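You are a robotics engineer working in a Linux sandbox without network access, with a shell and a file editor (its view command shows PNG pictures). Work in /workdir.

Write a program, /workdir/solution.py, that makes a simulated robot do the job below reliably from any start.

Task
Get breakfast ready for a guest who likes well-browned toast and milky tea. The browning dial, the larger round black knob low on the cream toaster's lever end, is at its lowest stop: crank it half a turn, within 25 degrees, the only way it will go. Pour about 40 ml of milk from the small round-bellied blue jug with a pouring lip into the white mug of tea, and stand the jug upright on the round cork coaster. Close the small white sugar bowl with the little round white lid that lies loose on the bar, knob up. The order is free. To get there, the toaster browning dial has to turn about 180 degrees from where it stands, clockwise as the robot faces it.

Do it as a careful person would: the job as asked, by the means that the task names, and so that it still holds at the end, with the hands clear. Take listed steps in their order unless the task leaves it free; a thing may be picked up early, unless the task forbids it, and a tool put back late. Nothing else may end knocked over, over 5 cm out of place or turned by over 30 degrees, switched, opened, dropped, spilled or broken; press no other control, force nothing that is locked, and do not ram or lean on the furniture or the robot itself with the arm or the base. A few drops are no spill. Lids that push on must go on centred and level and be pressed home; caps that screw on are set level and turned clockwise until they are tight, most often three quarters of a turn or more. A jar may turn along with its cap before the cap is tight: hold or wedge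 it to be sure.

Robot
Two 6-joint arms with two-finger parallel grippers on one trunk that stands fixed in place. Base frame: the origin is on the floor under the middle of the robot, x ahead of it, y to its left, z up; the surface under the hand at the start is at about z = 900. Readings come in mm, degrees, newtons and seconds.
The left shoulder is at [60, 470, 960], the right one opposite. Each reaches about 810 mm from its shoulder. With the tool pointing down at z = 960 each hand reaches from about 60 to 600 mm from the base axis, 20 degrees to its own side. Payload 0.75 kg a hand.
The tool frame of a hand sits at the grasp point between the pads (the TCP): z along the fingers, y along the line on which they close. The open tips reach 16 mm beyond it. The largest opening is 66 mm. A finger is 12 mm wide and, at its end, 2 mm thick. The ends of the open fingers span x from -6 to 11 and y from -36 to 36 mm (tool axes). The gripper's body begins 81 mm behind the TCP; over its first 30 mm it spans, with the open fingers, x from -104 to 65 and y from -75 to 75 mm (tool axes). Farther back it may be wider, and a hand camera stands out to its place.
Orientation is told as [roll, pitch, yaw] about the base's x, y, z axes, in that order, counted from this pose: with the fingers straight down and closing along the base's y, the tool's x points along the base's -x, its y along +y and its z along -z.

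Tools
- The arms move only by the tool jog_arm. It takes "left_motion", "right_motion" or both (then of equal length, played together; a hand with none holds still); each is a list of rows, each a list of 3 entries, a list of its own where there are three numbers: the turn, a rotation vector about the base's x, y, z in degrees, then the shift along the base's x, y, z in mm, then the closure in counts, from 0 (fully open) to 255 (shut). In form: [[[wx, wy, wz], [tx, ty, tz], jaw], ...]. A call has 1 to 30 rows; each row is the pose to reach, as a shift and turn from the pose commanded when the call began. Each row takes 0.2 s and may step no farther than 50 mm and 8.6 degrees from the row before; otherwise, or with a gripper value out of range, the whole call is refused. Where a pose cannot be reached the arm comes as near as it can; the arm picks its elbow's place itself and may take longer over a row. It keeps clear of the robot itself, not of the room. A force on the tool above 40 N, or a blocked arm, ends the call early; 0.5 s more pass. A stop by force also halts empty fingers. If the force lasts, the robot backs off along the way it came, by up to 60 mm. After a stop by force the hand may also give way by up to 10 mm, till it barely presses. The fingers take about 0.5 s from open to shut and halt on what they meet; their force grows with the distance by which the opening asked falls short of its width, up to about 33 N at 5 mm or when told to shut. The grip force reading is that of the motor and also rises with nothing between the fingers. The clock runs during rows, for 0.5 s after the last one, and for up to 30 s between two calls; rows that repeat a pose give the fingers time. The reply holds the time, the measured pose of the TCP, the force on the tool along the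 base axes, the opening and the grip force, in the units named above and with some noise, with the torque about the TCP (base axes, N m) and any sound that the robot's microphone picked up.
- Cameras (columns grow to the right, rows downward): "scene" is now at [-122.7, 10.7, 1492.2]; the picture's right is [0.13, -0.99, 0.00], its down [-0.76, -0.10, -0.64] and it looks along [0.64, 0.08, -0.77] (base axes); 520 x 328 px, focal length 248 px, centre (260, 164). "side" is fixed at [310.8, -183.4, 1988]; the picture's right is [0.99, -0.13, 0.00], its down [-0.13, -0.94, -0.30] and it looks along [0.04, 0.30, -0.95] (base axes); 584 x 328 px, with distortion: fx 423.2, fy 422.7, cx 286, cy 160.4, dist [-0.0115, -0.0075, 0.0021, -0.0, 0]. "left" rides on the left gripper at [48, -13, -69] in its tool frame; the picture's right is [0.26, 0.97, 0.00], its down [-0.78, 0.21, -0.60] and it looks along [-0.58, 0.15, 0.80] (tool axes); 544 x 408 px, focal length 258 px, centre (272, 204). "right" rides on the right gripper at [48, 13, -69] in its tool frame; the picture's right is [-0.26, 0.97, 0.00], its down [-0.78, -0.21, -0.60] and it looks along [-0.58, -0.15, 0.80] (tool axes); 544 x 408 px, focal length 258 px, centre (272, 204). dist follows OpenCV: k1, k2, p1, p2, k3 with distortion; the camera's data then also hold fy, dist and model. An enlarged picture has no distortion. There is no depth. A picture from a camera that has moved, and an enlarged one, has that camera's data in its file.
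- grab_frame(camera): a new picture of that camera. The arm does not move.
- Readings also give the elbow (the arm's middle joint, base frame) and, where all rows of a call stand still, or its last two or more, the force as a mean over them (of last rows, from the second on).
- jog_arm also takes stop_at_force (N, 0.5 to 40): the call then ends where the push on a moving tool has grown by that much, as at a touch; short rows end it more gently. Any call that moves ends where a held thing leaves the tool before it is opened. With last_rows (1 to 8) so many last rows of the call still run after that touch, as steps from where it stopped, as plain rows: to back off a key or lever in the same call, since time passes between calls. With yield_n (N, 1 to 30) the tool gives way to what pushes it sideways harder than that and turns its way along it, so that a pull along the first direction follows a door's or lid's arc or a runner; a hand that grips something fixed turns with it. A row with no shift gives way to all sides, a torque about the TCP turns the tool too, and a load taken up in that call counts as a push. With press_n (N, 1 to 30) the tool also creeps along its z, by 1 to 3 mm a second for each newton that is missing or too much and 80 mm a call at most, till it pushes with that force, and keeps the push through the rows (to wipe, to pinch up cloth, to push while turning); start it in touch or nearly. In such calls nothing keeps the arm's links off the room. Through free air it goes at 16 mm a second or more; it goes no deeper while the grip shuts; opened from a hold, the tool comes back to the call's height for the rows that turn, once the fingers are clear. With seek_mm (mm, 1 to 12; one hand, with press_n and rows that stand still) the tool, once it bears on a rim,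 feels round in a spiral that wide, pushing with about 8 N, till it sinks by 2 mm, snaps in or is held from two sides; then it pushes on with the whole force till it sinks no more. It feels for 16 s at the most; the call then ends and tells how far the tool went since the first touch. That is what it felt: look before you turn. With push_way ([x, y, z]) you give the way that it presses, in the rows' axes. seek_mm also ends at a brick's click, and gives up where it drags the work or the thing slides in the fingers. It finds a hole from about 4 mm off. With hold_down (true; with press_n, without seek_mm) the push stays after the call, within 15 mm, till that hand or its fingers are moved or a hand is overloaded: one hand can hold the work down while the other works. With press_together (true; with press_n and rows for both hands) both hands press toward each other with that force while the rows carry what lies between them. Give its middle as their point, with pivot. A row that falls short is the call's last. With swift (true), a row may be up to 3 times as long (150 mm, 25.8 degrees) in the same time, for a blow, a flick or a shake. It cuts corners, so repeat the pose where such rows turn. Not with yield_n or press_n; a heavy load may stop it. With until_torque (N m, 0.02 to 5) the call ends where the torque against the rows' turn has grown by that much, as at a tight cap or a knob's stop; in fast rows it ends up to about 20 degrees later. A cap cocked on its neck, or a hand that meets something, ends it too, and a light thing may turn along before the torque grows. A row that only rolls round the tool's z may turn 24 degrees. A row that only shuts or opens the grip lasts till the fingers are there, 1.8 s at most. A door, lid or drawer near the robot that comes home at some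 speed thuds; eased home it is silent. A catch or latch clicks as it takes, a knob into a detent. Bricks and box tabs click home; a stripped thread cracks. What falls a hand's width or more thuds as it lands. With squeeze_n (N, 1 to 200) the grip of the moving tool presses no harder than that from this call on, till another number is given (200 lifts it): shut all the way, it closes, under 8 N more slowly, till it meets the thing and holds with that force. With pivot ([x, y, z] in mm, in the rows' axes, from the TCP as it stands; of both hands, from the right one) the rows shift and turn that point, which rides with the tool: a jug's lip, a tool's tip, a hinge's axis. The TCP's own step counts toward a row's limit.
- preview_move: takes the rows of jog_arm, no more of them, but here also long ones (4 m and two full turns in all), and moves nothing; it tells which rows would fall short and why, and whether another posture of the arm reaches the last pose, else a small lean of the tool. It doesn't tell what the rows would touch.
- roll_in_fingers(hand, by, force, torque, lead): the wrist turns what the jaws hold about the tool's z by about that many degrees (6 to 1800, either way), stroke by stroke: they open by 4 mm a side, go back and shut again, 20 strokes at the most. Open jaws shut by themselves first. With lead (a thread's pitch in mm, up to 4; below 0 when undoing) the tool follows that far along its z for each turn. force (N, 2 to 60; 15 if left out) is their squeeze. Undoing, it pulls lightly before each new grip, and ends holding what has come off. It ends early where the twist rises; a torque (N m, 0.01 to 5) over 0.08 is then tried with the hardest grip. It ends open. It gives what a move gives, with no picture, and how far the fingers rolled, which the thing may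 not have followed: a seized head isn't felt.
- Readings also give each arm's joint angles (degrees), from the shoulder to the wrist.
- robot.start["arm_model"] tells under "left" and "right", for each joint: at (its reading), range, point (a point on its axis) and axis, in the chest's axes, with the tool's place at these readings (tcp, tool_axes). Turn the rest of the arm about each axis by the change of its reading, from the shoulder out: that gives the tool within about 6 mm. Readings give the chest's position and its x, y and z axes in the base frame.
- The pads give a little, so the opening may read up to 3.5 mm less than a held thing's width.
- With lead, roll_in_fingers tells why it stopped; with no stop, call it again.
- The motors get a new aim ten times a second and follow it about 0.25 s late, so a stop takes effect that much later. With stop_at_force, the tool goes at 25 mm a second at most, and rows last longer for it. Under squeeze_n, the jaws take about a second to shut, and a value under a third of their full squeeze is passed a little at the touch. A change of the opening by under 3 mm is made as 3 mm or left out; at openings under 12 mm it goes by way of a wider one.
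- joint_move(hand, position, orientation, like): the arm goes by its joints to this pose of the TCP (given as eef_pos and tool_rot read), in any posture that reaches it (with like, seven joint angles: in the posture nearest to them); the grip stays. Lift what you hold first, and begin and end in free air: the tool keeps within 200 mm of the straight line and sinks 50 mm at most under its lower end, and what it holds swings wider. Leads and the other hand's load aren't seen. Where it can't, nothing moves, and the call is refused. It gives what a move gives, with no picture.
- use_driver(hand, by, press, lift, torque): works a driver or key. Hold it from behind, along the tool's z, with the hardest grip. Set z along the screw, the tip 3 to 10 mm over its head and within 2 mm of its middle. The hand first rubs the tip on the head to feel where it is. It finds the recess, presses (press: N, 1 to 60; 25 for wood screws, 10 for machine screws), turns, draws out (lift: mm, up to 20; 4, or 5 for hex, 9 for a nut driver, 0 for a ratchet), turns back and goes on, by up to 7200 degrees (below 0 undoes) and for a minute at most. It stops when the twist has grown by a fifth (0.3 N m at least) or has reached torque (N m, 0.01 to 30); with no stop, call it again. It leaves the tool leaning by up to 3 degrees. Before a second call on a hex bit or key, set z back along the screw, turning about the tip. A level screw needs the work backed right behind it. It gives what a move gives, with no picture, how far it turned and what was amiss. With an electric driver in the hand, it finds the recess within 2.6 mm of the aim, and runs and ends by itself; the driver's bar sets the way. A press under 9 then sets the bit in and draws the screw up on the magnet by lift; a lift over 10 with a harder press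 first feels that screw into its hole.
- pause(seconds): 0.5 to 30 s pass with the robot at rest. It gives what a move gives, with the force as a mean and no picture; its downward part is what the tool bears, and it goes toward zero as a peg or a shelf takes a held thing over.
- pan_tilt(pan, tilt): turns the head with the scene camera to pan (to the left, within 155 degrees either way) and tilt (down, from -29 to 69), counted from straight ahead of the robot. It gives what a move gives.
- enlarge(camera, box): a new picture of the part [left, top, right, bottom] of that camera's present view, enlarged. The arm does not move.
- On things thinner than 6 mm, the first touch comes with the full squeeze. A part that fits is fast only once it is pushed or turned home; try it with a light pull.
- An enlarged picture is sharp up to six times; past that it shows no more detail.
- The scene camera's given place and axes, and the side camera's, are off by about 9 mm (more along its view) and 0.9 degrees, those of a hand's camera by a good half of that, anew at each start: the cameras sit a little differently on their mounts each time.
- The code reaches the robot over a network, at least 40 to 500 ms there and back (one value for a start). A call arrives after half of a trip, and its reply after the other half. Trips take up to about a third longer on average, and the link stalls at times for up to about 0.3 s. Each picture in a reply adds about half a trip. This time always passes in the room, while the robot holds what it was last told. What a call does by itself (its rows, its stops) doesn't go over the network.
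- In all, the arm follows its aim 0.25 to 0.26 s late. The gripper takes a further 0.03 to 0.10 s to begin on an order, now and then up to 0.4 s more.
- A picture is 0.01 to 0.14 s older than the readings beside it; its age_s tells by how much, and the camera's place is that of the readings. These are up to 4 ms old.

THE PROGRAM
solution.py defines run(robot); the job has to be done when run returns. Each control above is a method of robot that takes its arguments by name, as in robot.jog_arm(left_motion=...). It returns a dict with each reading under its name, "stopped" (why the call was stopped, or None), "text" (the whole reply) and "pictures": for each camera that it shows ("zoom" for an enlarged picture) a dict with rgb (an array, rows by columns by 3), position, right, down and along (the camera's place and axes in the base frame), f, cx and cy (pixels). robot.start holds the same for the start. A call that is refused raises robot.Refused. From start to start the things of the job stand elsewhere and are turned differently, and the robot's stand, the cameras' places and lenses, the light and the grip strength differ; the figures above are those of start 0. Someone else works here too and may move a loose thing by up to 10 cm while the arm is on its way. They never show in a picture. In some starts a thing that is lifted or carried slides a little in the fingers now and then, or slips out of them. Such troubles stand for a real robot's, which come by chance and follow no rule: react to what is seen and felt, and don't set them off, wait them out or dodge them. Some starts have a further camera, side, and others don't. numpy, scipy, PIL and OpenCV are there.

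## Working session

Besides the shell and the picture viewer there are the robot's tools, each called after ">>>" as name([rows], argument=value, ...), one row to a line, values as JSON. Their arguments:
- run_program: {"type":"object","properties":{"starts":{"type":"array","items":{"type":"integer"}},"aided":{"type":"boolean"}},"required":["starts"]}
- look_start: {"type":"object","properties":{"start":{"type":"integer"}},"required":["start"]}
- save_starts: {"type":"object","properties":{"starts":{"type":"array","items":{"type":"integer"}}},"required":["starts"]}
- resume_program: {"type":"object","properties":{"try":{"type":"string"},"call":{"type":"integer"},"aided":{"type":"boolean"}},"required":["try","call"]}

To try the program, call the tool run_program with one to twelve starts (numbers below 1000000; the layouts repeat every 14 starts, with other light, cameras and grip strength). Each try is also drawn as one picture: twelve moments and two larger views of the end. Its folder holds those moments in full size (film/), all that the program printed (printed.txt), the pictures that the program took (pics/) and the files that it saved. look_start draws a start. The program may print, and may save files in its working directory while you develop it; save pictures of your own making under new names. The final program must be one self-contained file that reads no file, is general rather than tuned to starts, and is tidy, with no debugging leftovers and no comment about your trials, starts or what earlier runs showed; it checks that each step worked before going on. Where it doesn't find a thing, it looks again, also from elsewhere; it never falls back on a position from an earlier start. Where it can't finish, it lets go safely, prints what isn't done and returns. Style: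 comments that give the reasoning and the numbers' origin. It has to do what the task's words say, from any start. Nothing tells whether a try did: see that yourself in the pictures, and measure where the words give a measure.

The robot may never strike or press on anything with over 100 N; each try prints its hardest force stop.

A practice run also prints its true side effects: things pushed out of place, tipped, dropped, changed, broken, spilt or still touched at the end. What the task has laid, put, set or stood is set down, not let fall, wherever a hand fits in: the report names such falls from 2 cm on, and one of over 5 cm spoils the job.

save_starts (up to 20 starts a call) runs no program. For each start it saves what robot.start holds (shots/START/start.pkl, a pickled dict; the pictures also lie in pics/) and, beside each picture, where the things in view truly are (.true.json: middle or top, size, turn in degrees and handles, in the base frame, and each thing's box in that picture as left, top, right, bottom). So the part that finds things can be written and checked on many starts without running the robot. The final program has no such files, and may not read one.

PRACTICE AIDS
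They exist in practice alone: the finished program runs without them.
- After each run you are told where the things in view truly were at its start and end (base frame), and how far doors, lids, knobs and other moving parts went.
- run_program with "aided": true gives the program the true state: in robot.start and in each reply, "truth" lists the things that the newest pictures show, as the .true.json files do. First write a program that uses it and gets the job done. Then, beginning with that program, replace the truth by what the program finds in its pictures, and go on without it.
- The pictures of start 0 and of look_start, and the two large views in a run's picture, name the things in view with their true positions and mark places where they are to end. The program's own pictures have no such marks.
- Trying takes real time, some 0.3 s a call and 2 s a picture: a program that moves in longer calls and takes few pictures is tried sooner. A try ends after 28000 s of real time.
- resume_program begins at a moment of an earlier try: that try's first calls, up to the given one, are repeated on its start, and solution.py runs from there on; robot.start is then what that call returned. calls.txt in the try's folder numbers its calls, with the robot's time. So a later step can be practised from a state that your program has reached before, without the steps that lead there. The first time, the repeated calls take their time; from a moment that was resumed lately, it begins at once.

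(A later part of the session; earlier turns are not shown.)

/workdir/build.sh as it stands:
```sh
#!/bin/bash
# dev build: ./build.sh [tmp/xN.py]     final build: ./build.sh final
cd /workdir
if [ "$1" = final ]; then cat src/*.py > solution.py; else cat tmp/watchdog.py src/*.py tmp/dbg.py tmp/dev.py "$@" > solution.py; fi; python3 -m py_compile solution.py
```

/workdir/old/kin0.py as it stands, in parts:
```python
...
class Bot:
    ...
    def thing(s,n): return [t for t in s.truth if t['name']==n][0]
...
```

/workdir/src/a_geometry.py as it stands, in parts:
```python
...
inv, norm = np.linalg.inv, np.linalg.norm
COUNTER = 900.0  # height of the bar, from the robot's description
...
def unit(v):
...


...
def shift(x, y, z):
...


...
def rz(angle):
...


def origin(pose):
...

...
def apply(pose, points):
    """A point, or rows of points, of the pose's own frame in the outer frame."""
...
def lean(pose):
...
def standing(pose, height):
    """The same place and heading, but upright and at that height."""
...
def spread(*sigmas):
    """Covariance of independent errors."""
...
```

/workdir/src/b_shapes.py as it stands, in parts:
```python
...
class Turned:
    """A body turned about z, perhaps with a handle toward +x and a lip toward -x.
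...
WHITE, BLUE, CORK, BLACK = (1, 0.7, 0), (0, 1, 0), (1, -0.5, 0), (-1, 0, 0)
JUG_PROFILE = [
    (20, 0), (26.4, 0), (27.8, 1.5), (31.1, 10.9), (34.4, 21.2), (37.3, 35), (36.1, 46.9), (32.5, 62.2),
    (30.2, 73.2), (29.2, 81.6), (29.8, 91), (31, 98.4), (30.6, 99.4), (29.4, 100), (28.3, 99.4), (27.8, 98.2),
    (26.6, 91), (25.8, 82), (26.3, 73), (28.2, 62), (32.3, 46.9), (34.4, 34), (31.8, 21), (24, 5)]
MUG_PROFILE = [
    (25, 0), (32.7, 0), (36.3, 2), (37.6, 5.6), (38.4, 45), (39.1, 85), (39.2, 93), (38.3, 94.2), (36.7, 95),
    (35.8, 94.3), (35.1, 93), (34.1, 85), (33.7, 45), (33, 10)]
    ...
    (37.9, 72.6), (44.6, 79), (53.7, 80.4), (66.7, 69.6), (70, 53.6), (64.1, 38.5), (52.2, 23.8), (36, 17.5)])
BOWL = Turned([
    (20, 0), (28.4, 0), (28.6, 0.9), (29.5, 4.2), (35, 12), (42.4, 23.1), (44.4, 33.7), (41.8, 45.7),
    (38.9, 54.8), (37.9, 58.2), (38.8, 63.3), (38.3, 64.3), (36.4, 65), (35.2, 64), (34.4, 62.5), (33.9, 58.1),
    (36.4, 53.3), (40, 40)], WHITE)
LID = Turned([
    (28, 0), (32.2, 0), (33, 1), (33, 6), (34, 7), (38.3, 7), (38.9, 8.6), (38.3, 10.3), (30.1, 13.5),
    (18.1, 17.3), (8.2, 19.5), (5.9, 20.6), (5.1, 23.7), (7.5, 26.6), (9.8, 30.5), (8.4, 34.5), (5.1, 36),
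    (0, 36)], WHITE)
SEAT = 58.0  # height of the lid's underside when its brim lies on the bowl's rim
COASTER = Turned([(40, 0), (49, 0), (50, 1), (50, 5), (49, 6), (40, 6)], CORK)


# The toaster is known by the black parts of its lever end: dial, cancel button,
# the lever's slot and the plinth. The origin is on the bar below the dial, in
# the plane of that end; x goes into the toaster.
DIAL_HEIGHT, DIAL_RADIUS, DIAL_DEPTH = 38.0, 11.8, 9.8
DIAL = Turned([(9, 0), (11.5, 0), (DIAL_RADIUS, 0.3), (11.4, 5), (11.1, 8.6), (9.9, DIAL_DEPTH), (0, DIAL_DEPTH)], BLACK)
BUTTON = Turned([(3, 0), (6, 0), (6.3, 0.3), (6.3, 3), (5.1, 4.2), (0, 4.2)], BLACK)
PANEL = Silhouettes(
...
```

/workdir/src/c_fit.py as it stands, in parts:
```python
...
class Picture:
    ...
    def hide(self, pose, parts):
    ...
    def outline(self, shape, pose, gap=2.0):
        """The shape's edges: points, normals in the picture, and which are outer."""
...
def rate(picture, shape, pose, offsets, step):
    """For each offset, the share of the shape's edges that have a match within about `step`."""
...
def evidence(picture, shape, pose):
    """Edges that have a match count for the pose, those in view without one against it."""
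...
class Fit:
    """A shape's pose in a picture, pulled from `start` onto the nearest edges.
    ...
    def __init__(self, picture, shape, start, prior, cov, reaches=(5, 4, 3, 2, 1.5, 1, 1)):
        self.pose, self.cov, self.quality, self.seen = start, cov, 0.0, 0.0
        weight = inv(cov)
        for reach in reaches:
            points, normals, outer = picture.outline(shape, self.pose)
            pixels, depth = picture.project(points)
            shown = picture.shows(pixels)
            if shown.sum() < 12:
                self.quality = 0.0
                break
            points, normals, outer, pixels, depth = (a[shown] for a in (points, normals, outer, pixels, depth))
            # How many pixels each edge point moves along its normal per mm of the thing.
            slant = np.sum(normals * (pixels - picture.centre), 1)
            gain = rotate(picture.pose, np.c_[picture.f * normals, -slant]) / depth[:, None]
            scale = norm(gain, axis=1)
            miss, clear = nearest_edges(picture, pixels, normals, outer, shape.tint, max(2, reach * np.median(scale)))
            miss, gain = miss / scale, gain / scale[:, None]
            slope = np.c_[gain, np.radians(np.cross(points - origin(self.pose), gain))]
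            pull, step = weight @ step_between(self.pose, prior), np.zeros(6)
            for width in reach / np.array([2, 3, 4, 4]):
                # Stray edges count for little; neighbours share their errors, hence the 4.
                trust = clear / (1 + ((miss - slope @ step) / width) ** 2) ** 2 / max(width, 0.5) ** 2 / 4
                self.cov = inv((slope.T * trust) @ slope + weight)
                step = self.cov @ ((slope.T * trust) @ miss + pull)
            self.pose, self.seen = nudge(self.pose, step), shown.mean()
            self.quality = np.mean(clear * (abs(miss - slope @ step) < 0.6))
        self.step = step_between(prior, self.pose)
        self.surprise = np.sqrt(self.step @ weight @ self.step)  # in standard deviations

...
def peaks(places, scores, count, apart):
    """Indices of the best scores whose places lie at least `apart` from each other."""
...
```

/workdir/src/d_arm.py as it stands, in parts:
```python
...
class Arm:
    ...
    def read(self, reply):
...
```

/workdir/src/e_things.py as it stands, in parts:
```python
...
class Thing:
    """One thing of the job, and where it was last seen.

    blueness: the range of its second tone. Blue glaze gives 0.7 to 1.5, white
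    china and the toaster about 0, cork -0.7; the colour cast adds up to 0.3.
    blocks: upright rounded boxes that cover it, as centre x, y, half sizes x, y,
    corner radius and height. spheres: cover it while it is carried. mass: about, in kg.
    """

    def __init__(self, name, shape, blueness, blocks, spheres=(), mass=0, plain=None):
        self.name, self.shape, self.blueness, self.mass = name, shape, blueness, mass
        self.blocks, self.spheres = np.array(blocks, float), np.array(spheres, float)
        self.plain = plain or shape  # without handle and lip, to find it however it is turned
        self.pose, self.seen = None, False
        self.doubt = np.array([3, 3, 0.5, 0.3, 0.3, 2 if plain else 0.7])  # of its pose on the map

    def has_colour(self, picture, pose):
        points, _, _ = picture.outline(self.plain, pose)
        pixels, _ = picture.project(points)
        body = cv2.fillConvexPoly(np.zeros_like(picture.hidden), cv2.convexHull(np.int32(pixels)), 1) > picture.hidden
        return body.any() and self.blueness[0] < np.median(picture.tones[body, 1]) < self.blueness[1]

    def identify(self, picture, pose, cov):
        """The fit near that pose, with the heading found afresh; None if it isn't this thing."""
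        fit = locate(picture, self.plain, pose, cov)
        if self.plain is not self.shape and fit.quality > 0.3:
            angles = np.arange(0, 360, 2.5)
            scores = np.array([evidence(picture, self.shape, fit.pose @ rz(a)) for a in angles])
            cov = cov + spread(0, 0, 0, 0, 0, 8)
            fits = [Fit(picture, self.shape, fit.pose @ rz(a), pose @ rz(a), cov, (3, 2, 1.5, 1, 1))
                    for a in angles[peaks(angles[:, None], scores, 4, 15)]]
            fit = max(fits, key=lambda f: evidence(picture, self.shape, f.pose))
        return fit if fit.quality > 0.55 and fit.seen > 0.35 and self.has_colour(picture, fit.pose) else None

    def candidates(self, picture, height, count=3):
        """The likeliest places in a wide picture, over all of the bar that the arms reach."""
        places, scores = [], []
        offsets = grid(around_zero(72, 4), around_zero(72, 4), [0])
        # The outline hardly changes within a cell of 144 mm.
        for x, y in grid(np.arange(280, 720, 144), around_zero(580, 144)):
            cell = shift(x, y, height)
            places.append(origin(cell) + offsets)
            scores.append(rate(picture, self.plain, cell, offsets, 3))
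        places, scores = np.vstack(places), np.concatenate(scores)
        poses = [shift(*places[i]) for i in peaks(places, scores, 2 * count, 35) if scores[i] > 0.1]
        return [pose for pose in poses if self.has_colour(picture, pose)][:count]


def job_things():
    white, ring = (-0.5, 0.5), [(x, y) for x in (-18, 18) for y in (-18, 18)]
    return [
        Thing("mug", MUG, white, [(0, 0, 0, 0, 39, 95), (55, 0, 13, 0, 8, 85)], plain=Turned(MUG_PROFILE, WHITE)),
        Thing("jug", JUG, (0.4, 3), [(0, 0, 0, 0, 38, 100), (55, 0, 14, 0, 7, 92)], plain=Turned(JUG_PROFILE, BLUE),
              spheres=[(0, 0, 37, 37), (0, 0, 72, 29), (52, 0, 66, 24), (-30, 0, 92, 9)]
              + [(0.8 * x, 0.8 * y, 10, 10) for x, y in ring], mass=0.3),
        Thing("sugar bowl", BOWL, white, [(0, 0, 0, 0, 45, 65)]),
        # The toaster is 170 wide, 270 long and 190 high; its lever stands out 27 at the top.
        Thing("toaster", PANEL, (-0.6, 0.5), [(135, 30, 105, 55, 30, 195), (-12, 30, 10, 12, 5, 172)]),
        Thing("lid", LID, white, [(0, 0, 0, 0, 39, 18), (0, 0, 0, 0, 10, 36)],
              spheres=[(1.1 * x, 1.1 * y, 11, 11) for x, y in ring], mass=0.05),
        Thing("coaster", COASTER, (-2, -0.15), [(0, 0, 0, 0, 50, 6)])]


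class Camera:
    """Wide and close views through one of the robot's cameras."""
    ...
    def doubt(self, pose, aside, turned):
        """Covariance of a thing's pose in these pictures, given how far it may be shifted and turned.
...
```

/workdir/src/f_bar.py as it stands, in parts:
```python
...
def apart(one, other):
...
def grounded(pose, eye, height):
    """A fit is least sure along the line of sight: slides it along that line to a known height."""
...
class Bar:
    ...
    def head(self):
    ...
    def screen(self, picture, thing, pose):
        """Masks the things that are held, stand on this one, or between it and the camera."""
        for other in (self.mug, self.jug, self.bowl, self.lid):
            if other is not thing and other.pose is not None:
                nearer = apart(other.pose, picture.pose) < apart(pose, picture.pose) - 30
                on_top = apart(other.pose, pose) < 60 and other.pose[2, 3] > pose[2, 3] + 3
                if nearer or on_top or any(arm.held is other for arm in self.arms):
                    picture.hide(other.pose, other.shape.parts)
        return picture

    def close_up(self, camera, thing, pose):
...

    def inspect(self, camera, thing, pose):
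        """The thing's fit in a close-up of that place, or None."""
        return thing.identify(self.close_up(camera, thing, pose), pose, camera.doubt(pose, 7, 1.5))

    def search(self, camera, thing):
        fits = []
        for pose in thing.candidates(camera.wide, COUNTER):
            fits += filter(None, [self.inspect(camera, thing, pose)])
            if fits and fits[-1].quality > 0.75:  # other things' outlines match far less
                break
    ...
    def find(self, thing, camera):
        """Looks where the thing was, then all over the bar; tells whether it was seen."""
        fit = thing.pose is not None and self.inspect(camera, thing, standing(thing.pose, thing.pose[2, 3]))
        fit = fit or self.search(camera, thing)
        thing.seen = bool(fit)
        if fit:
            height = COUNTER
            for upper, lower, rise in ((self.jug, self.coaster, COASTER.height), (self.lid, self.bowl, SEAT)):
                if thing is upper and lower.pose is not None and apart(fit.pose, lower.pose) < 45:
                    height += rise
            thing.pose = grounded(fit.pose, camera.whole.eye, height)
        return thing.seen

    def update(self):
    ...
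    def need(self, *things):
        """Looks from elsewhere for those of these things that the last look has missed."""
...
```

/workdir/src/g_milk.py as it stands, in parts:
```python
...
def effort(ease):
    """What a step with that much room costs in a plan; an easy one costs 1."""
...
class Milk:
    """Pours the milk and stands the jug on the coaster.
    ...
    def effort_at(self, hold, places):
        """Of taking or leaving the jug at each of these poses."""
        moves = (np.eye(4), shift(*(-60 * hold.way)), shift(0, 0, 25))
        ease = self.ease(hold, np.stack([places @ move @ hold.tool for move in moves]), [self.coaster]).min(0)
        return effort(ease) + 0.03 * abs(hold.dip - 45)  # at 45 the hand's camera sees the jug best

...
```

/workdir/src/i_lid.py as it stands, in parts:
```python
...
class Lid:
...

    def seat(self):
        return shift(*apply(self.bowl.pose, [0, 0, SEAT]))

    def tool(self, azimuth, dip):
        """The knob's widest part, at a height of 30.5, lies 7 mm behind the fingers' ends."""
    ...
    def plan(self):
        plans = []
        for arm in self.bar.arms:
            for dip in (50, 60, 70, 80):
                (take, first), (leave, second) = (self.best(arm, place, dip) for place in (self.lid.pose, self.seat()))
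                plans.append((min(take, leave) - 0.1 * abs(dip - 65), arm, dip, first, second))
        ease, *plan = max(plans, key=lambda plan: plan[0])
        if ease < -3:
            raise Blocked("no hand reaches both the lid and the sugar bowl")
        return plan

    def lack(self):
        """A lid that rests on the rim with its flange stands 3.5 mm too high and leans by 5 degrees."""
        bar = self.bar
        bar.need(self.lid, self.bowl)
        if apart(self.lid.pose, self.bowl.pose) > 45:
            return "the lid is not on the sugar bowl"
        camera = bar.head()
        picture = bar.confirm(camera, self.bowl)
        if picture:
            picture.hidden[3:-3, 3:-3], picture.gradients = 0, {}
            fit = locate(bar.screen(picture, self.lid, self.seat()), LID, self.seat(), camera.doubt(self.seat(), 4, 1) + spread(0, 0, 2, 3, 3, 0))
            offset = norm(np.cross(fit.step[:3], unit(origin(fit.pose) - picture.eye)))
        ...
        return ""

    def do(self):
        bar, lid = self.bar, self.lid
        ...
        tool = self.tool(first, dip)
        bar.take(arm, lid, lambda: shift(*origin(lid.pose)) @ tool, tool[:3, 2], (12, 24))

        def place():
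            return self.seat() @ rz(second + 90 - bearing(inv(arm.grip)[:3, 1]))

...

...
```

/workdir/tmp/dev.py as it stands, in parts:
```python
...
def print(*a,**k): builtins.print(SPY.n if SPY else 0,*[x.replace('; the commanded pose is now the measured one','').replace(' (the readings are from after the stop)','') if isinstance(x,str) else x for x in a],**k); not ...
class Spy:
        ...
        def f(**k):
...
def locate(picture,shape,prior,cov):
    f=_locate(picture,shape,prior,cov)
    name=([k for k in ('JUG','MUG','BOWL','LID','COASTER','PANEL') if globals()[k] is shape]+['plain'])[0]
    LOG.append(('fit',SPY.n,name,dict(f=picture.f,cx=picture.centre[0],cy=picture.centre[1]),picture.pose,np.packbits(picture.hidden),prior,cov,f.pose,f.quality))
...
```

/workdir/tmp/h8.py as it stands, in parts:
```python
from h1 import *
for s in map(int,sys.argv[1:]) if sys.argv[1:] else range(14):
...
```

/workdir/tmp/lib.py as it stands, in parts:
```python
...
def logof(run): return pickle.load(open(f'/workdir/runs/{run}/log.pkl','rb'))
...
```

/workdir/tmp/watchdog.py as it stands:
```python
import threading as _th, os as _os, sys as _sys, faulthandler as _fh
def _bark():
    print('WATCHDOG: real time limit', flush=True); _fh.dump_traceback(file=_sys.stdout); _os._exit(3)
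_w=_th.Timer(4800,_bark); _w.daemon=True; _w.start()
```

View /workdir/tmp/m.png

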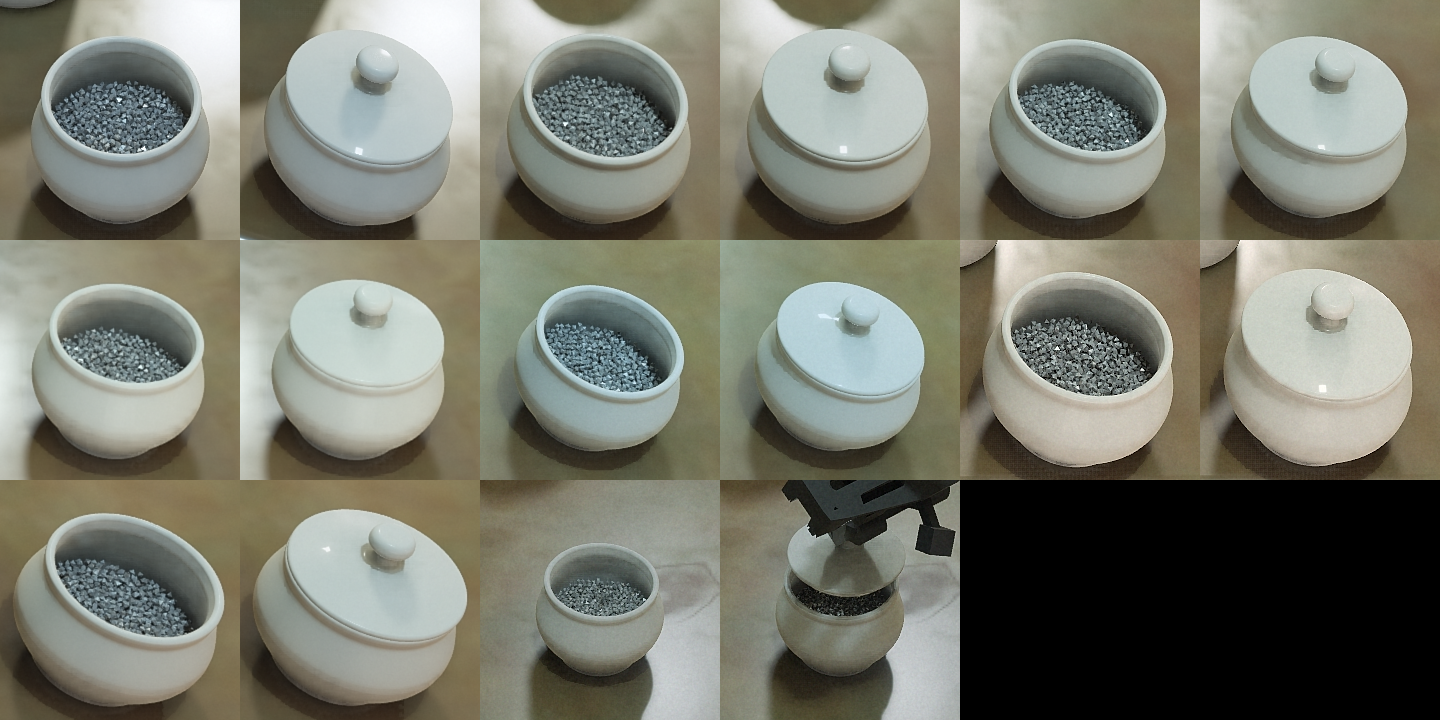

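```bash
cd /workdir; python3 - <<'E'
import re
def sub(f,a,b):
    s=open(f).read(); assert s.count(a)==1,(f,a,s.count(a)); open(f,'w').write(s.replace(a,b))
sub('src/b_shapes.py','''BOWL = Turned([
    (20, 0), (28.4, 0), (28.6, 0.9), (29.5, 4.2), (35, 12), (42.4, 23.1), (44.4, 33.7), (41.8, 45.7),
    (38.9, 54.8), (37.9, 58.2), (38.8, 63.3), (38.3, 64.3), (36.4, 65), (35.2, 64), (34.4, 62.5), (33.9, 58.1),
    (36.4, 53.3), (40, 40)], WHITE)
LID = Turned([
    (28, 0), (32.2, 0), (33, 1), (33, 6), (34, 7), (38.3, 7), (38.9, 8.6), (38.3, 10.3), (30.1, 13.5),
    (18.1, 17.3), (8.2, 19.5), (5.9, 20.6), (5.1, 23.7), (7.5, 26.6), (9.8, 30.5), (8.4, 34.5), (5.1, 36),
    (0, 36)], WHITE)
SEAT = 58.0  # height of the lid's underside when its brim lies on the bowl's rim
''','''SEAT = 58.0  # height of the lid's underside when its brim lies on the bowl's rim
BOWL_SIDE = [(20, 0), (28.4, 0), (28.6, 0.9), (29.5, 4.2), (35, 12), (42.4, 23.1), (44.4, 33.7), (41.8, 45.7),
             (38.9, 54.8), (37.9, 58.2), (38.8, 63.3)]
LID_TOP = [(38.9, 8.6), (38.3, 10.3), (30.1, 13.5), (18.1, 17.3), (8.2, 19.5), (5.9, 20.6), (5.1, 23.7),
           (7.5, 26.6), (9.8, 30.5), (8.4, 34.5), (5.1, 36), (0, 36)]
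BOWL = Turned(BOWL_SIDE + [(38.3, 64.3), (36.4, 65), (35.2, 64), (34.4, 62.5), (33.9, 58.1), (36.4, 53.3), (40, 40)],
              WHITE)
LID = Turned([(28, 0), (32.2, 0), (33, 1), (33, 6), (34, 7), (38.3, 7)] + LID_TOP, WHITE)
CLOSED_BOWL = Turned(BOWL_SIDE + [(radius, SEAT + height) for radius, height in LID_TOP], WHITE)
''')
sub('src/c_fit.py','''        self.pose, self.cov, self.quality, self.seen = start, cov, 0.0, 0.0
''','''        self.shape, self.pose, self.cov, self.quality, self.seen = shape, start, cov, 0.0, 0.0
''')
sub('src/e_things.py','''    def identify(self, picture, pose, cov):
        """The fit near that pose, with the heading found afresh; None if it isn't this thing."""
        fit = locate(picture, self.plain, pose, cov)
        if self.plain is not self.shape and fit.quality > 0.3:
            angles = np.arange(0, 360, 2.5)
            scores = np.array([evidence(picture, self.shape, fit.pose @ rz(a)) for a in angles])
            cov = cov + spread(0, 0, 0, 0, 0, 8)
            fits = [Fit(picture, self.shape, fit.pose @ rz(a), pose @ rz(a), cov, (3, 2, 1.5, 1, 1))
                    for a in angles[peaks(angles[:, None], scores, 4, 15)]]
            fit = max(fits, key=lambda f: evidence(picture, self.shape, f.pose))
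        return fit if fit.quality > 0.55 and fit.seen > 0.35 and self.has_colour(picture, fit.pose) else None
''','''    def identify(self, picture, pose, cov, least):
        """The fit near that pose, with form and heading found afresh; None under the least quality."""
        fits = [locate(picture, form, pose, cov) for form in self.forms]
        if self.shape not in self.forms and fits[0].quality > 0.3:
            body, angles = fits[0].pose, np.arange(0, 360, 2.5)
            scores = np.array([evidence(picture, self.shape, body @ rz(a)) for a in angles])
            cov = cov + spread(0, 0, 0, 0, 0, 8)
            fits = [Fit(picture, self.shape, body @ rz(a), pose @ rz(a), cov, (3, 2, 1.5, 1, 1))
                    for a in angles[peaks(angles[:, None], scores, 4, 15)]]
        fit = max(fits, key=lambda f: evidence(picture, f.shape, f.pose))
        return fit if fit.quality > least and fit.seen > 0.3 and self.has_colour(picture, fit.pose) else None
''')
sub('src/e_things.py','''    corner radius and height. spheres: cover it while it is carried. mass: about, in kg.
    """

    def __init__(self, name, shape, blueness, blocks, spheres=(), mass=0, plain=None):
        self.name, self.shape, self.blueness, self.mass = name, shape, blueness, mass
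        self.blocks, self.spheres = np.array(blocks, float), np.array(spheres, float)
        self.plain = plain or shape  # without handle and lip, to find it however it is turned
        self.pose, self.seen = None, False
        self.doubt = np.array([3, 3, 0.5, 0.3, 0.3, 2 if plain else 0.7])  # of its pose on the map

    def has_colour(self, picture, pose):
        points, _, _ = picture.outline(self.plain, pose)
''','''    corner radius and height. spheres: cover it while it is carried. mass: about, in kg.
    forms: the shapes by which it is found; they lack handle and lip, to match however it is turned.
    """

    def __init__(self, name, shape, blueness, blocks, spheres=(), mass=0, forms=None):
        self.name, self.shape, self.blueness, self.mass = name, shape, blueness, mass
        self.blocks, self.spheres = np.array(blocks, float), np.array(spheres, float)
        self.forms = forms or [shape]
        self.pose, self.seen = None, False
        self.doubt = np.array([3, 3, 0.5, 0.3, 0.3, 0.7 if shape in self.forms else 2])  # of its pose on the map

    def has_colour(self, picture, pose):
        points, _, _ = picture.outline(self.forms[0], pose)
''')
sub('src/e_things.py','rate(picture, self.plain, cell','rate(picture, self.forms[0], cell')
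sub('src/e_things.py','plain=Turned(MUG_PROFILE, WHITE)),','forms=[Turned(MUG_PROFILE, WHITE)]),')
sub('src/e_things.py','plain=Turned(JUG_PROFILE, BLUE),','forms=[Turned(JUG_PROFILE, BLUE)],')
sub('src/e_things.py','[(0, 0, 0, 0, 45, 65)]),','[(0, 0, 0, 0, 45, 65)], forms=[BOWL, CLOSED_BOWL]),')
sub('src/f_bar.py','''        """Masks the things that are held, stand on this one, or between it and the camera."""
        for other in (self.mug, self.jug, self.bowl, self.lid):
            if other is not thing and other.pose is not None:
                nearer = apart(other.pose, picture.pose) < apart(pose, picture.pose) - 30
                on_top = apart(other.pose, pose) < 60 and other.pose[2, 3] > pose[2, 3] + 3
''','''        """Masks the things that are held or stand between this one and the camera, and the jug on the coaster."""
        for other in (self.mug, self.jug, self.bowl, self.lid):
            if other is not thing and other.pose is not None:
                nearer = apart(other.pose, picture.pose) < apart(pose, picture.pose) - 30
                on_top = thing is self.coaster and apart(other.pose, pose) < 60
''')
sub('src/f_bar.py','''    def inspect(self, camera, thing, pose):
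        """The thing's fit in a close-up of that place, or None."""
        return thing.identify(self.close_up(camera, thing, pose), pose, camera.doubt(pose, 7, 1.5))

    def search(self, camera, thing):
        fits = []
        for pose in thing.candidates(camera.wide, COUNTER):
            fits += filter(None, [self.inspect(camera, thing, pose)])
''','''    def inspect(self, camera, thing, pose, least):
        """The thing's fit in a close-up of that place, or None."""
        return thing.identify(self.close_up(camera, thing, pose), pose, camera.doubt(pose, 7, 1.5), least)

    def search(self, camera, thing):
        """A thing in plain view has a quality of 0.65 or more; grain, shadows and unlike things give under 0.4."""
        fits = []
        for pose in thing.candidates(camera.wide, COUNTER):
            fits += filter(None, [self.inspect(camera, thing, pose, 0.55)])
''')
sub('src/f_bar.py','''        fit = thing.pose is not None and self.inspect(camera, thing, standing(thing.pose, thing.pose[2, 3]))
        fit = fit or self.search(camera, thing)
        thing.seen = bool(fit)
        if fit:
            height = COUNTER
            for upper, lower, rise in ((self.jug, self.coaster, COASTER.height), (self.lid, self.bowl, SEAT)):
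                if thing is upper and lower.pose is not None and apart(fit.pose, lower.pose) < 45:
                    height += rise
            thing.pose = grounded(fit.pose, camera.whole.eye, height)
        return thing.seen
''','''        if thing is self.lid and self.bowl.shape is CLOSED_BOWL:
            thing.pose, thing.seen = self.seat(), self.bowl.seen
            return thing.seen
        if thing is self.lid and thing.pose is not None and thing.pose[2, 3] >= COUNTER + SEAT:
            thing.pose = None  # it isn't on the bowl, whose bare rim looks much like it
        fit = thing.pose is not None and self.inspect(camera, thing, standing(thing.pose, thing.pose[2, 3]), 0.45)
        fit = fit or self.search(camera, thing)
        thing.seen = bool(fit)
        if fit:
            on_coaster = thing is self.jug and self.coaster.pose is not None and apart(fit.pose, self.coaster.pose) < 45
            thing.shape = fit.shape
            thing.pose = grounded(fit.pose, camera.whole.eye, COUNTER + COASTER.height * on_coaster)
        return thing.seen

    def seat(self):
        """The lid's pose on the bowl."""
        return shift(*apply(self.bowl.pose, [0, 0, SEAT]))
''')
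sub('src/i_lid.py','''    def seat(self):
        return shift(*apply(self.bowl.pose, [0, 0, SEAT]))

''','')
s=open('src/i_lid.py').read()
a=s.index('        bar.need(self.lid, self.bowl)'); b=s.index('    def do(self)')
s=s[:a]+'''        bar.need(self.bowl, self.lid)
        if self.bowl.shape is BOWL:
            return "the lid is not on the sugar bowl"
        # Lid and bowl are fitted each for itself, to see how they lie to each other.
        camera, seat = bar.head(), bar.seat()
        picture = bar.close_up(camera, self.bowl, self.bowl.pose)
        lid = locate(picture, LID, seat, camera.doubt(seat, 6, 1) + spread(0, 0, 2, 3, 3, 0))
        picture.hide(lid.pose, LID.parts)
        bowl = locate(picture, BOWL, self.bowl.pose, camera.doubt(self.bowl.pose, 4, 1))
        offset = np.cross(origin(lid.pose) - apply(bowl.pose, [0, 0, SEAT]), unit(origin(seat) - picture.eye))
        if norm(offset) < 2.8 and lean(lid.pose) < 3.5:
            return ""
        self.lid.pose = grounded(lid.pose, picture.eye, seat[2, 3] + 3)
        return "the lid lies askew on the sugar bowl"

'''+s[b:]
s=s.replace('''for place in (self.lid.pose, self.seat()))''','''for place in places)''').replace('''        plans = []
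        for arm in self.bar.arms:
            for dip in (50''','''        plans, places = [], (self.lid.pose, self.bar.seat())
        for arm in self.bar.arms:
            for dip in (50''').replace('return self.seat() @','return bar.seat() @').replace('''(12, 24))
''','''(12, 24))
        self.bowl.shape = BOWL
''')
open('src/i_lid.py','w').write(s)
sub('tmp/dev.py',"('JUG','MUG','BOWL','LID','COASTER','PANEL')","('JUG','MUG','BOWL','LID','COASTER','PANEL','CLOSED_BOWL')")
E
cd tmp; cat > n2.py <<'E'
from lib import *
for run in ['011_start0','011_start9','011_start11']+['013_start%d'%s for s in (15,16,17,18,19,20,21,22,24,26,27)]:
    L=logof(run); F=[f for f in fits(L,'BOWL') if f[1].f>400]
    n,p,prior,cov,pose,q=F[-1]
    p.hidden[3:-3,3:-3]=0; p.gradients={}
    class C: whole=p; lean=0.9
    d=lambda *a: Camera.doubt(C,*a)
    T=job_things()[2]; f=T.identify(p,prior,d(prior,7,1.5),0.45)
    if not f: print(run,'none'); continue
    B=grounded(f.pose,p.eye,900); seat=shift(*apply(B,[0,0,SEAT]))
    lid=locate(p,LID,seat,d(seat,6,1)+spread(0,0,2,3,3,0)); p.hide(lid.pose,LID.parts); b=locate(p,BOWL,B,d(B,4,1))
    off=np.cross(origin(lid.pose)-apply(b.pose,[0,0,SEAT]),unit(origin(seat)-p.eye))
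    print(run,n,f.shape is CLOSED_BOWL,'q%.2f lid q%.2f bowl q%.2f s%.2f off %.1f lean %.1f'%(f.quality,lid.quality,b.quality,b.seen,norm(off),lean(lid.pose)))
E
python3 n2.py; python3 h8.py
```

```text
011_start0 274 True q0.63 lid q0.73 bowl q0.65 s0.34 off 0.4 lean 1.6
011_start9 279 True q0.78 lid q0.68 bowl q0.79 s0.34 off 0.5 lean 0.5
011_start11 358 True q0.75 lid q0.78 bowl q0.83 s0.41 off 0.6 lean 1.6
013_start15 831 True q0.73 lid q0.69 bowl q0.67 s0.42 off 0.2 lean 1.3
013_start16 283 True q0.77 lid q0.74 bowl q0.84 s0.44 off 0.5 lean 1.6
013_start17 525 True q0.73 lid q0.83 bowl q0.93 s0.43 off 1.3 lean 0.3
013_start18 593 True q0.85 lid q0.82 bowl q0.88 s0.41 off 0.1 lean 1.4
013_start19 336 True q0.61 lid q0.78 bowl q0.47 s0.40 off 0.6 lean 1.2
013_start20 397 True q0.62 lid q0.64 bowl q0.55 s0.42 off 0.9 lean 0.8
013_start21 693 True q0.74 lid q0.62 bowl q0.89 s0.42 off 0.5 lean 1.4
013_start22 584 True q0.76 lid q0.77 bowl q0.73 s0.43 off 0.7 lean 1.8
013_start24 294 True q0.66 lid q0.77 bowl q0.71 s0.37 off 0.6 lean 1.2
013_start26 339 True q0.80 lid q0.73 bowl q0.78 s0.47 off 2.1 lean 0.9
013_start27 364 True q0.66 lid q0.70 bowl q0.90 s0.46 off 1.5 lean 1.2
0 14 2s l 45/47 e1.0 pour(2.2 az220 sk10) -> [386 408 906] e1.0
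1 16 5s l 45/-25 e1.0 -> [480   0 900] e1.0 | r 45/47 e1.0 pour(2.3 az290 sk20) -> [480   0 900] e1.0 | l 45/-25 e1.0 -> [464 358 906] e1.0
2 18 5s r 45/-47 e1.0 pour(1.4 az120 sk-10) -> [320   0 900] e1.0 | l 45/-47 e1.0 -> [322 200 906] e1.0
3 20 8s l 45/140 e1.0 -> [360   0 900] e1.0 | r 45/-47 e1.0 pour(0.9 az130 sk0) -> [360   0 900] e1.0 | l 45/-47 e1.0 -> [350 302 906] e1.0
4 27 6s r 45/47 e1.0 pour(4.6 az280 sk33) -> [360 -80 900] e1.0 | l 45/0 e1.0 -> [430 264 906] e1.0
5 21 3s l 45/-47 e1.0 pour(2.2 az60 sk-10) -> [297 430 906] e1.0
6 16 2s l 45/-47 e1.0 pour(3.0 az60 sk-20) -> [356 388 906] e1.0
7 25 3s l 45/47 e1.0 pour(3.1 az240 sk20) -> [438 232 906] e1.0
8 15 2s r 45/47 e1.0 pour(3.7 az290 sk27) -> [344 121 906] e1.7
9 17 5s r 25/-22 e2.6 pour(1.3 az120 sk-10) -> [320   0 900] e1.6 | l 45/-25 e1.0 -> [289 221 906] e1.0
10 19 3s l 45/47 e1.0 pour(6.0 az210 sk33) -> [283 348 906] e1.0
11 20 4s r 45/-47 e2.4 pour(5.5 az140 sk-33) -> [400 -40 900] e1.0 | l 45/-140 e1.0 -> [437 248 906] e1.0
12 20 6s l 45/-47 e1.3 -> [360 -40 900] e1.0 | r 45/47 e1.0 pour(5.0 az290 sk33) -> [309 135 906] e1.6
13 19 8s r 45/-140 e1.0 -> [320 -80 900] e1.0 | r 45/-47 e1.0 pour(0.9 az130 sk0) -> [320 -80 900] e1.0 | l 45/-140 e1.0 -> [339 271 906] e1.0
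```

```bash
cd /workdir/tmp; cat > n3.py <<'E'
from h1 import *
import lib
base=float(sys.argv[1]); sys.argv=sys.argv[:1]+sys.argv[2:]
_ea=Milk.effort_at
Milk.effort_at=lambda s,h,p:_ea(s,h,p)+base
exec(open('h8.py').read().replace('from h1 import *',''))
E
(python3 n3.py 2 1 2 3 4 9 11 12 13 > a.txt &  python3 n3.py 5 1 2 3 4 9 11 12 13 > b.txt; wait); cat a.txt; echo; cat b.txt
```

```text
1 16 6s l 45/-25 e3.0 -> [480   0 900] e3.0 | r 45/47 e3.0 pour(2.3 az290 sk20) -> [480   0 900] e3.0 | l 45/-25 e3.0 -> [464 358 906] e3.0
2 16 3s r 25/-22 e3.6 pour(2.2 az110 sk-20) -> [322 200 906] e6.0
3 20 8s l 45/140 e3.0 -> [360   0 900] e3.0 | r 45/-47 e3.0 pour(0.9 az130 sk0) -> [360   0 900] e3.0 | l 45/-47 e3.0 -> [350 302 906] e3.0
4 27 6s r 45/47 e3.0 pour(4.6 az280 sk33) -> [360 -80 900] e3.0 | l 45/0 e3.0 -> [430 264 906] e3.0
9 28 3s r 25/22 e4.7 pour(1.3 az310 sk10) -> [289 221 906] e7.1
11 20 4s r 45/-47 e4.4 pour(5.5 az140 sk-33) -> [400 -40 900] e3.0 | l 45/-140 e3.0 -> [437 248 906] e3.0
12 20 5s l 45/-47 e3.3 -> [360 -40 900] e3.0 | r 45/47 e3.0 pour(5.0 az290 sk33) -> [309 135 906] e3.6
13 21 3s l 45/47 e3.0 pour(5.7 az200 sk33) -> [339 271 906] e3.0

1 16 5s l 45/-25 e6.0 -> [480   0 900] e6.0 | r 45/47 e6.0 pour(2.3 az290 sk20) -> [480   0 900] e6.0 | l 45/-25 e6.0 -> [464 358 906] e6.0
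2 16 2s r 25/-22 e6.6 pour(2.2 az110 sk-20) -> [322 200 906] e9.0
3 22 2s l 45/47 e8.8 pour(10.4 az200 sk33) -> [350 302 906] e6.0
4 27 6s r 45/47 e6.0 pour(4.6 az280 sk33) -> [360 -80 900] e6.0 | l 45/0 e6.0 -> [430 264 906] e6.0
9 28 3s r 25/22 e7.7 pour(1.3 az310 sk10) -> [289 221 906] e10.1
11 20 4s r 45/-47 e7.4 pour(5.5 az140 sk-33) -> [400 -40 900] e6.0 | l 45/-140 e6.0 -> [437 248 906] e6.0
12 20 5s l 45/-47 e6.3 -> [360 -40 900] e6.0 | r 45/47 e6.0 pour(5.0 az290 sk33) -> [309 135 906] e6.6
13 21 3s l 45/47 e6.0 pour(5.7 az200 sk33) -> [339 271 906] e6.0
```

```bash
cd /workdir; python3 - <<'E'
def sub(f,a,b):
    s=open(f).read(); assert s.count(a)==1,(f,a,s.count(a)); open(f,'w').write(s.replace(a,b))
sub('src/g_milk.py','''        """Of taking or leaving the jug at each of these poses."""''','''        """Of taking or leaving the jug at each of these poses; the 2 stands for the risk in any such step."""''')
sub('src/g_milk.py','return effort(ease) + 0.03 * abs(hold.dip - 45)','return 2 + effort(ease) + 0.03 * abs(hold.dip - 45)')
E
./build.sh
```

```text
(no output)
```

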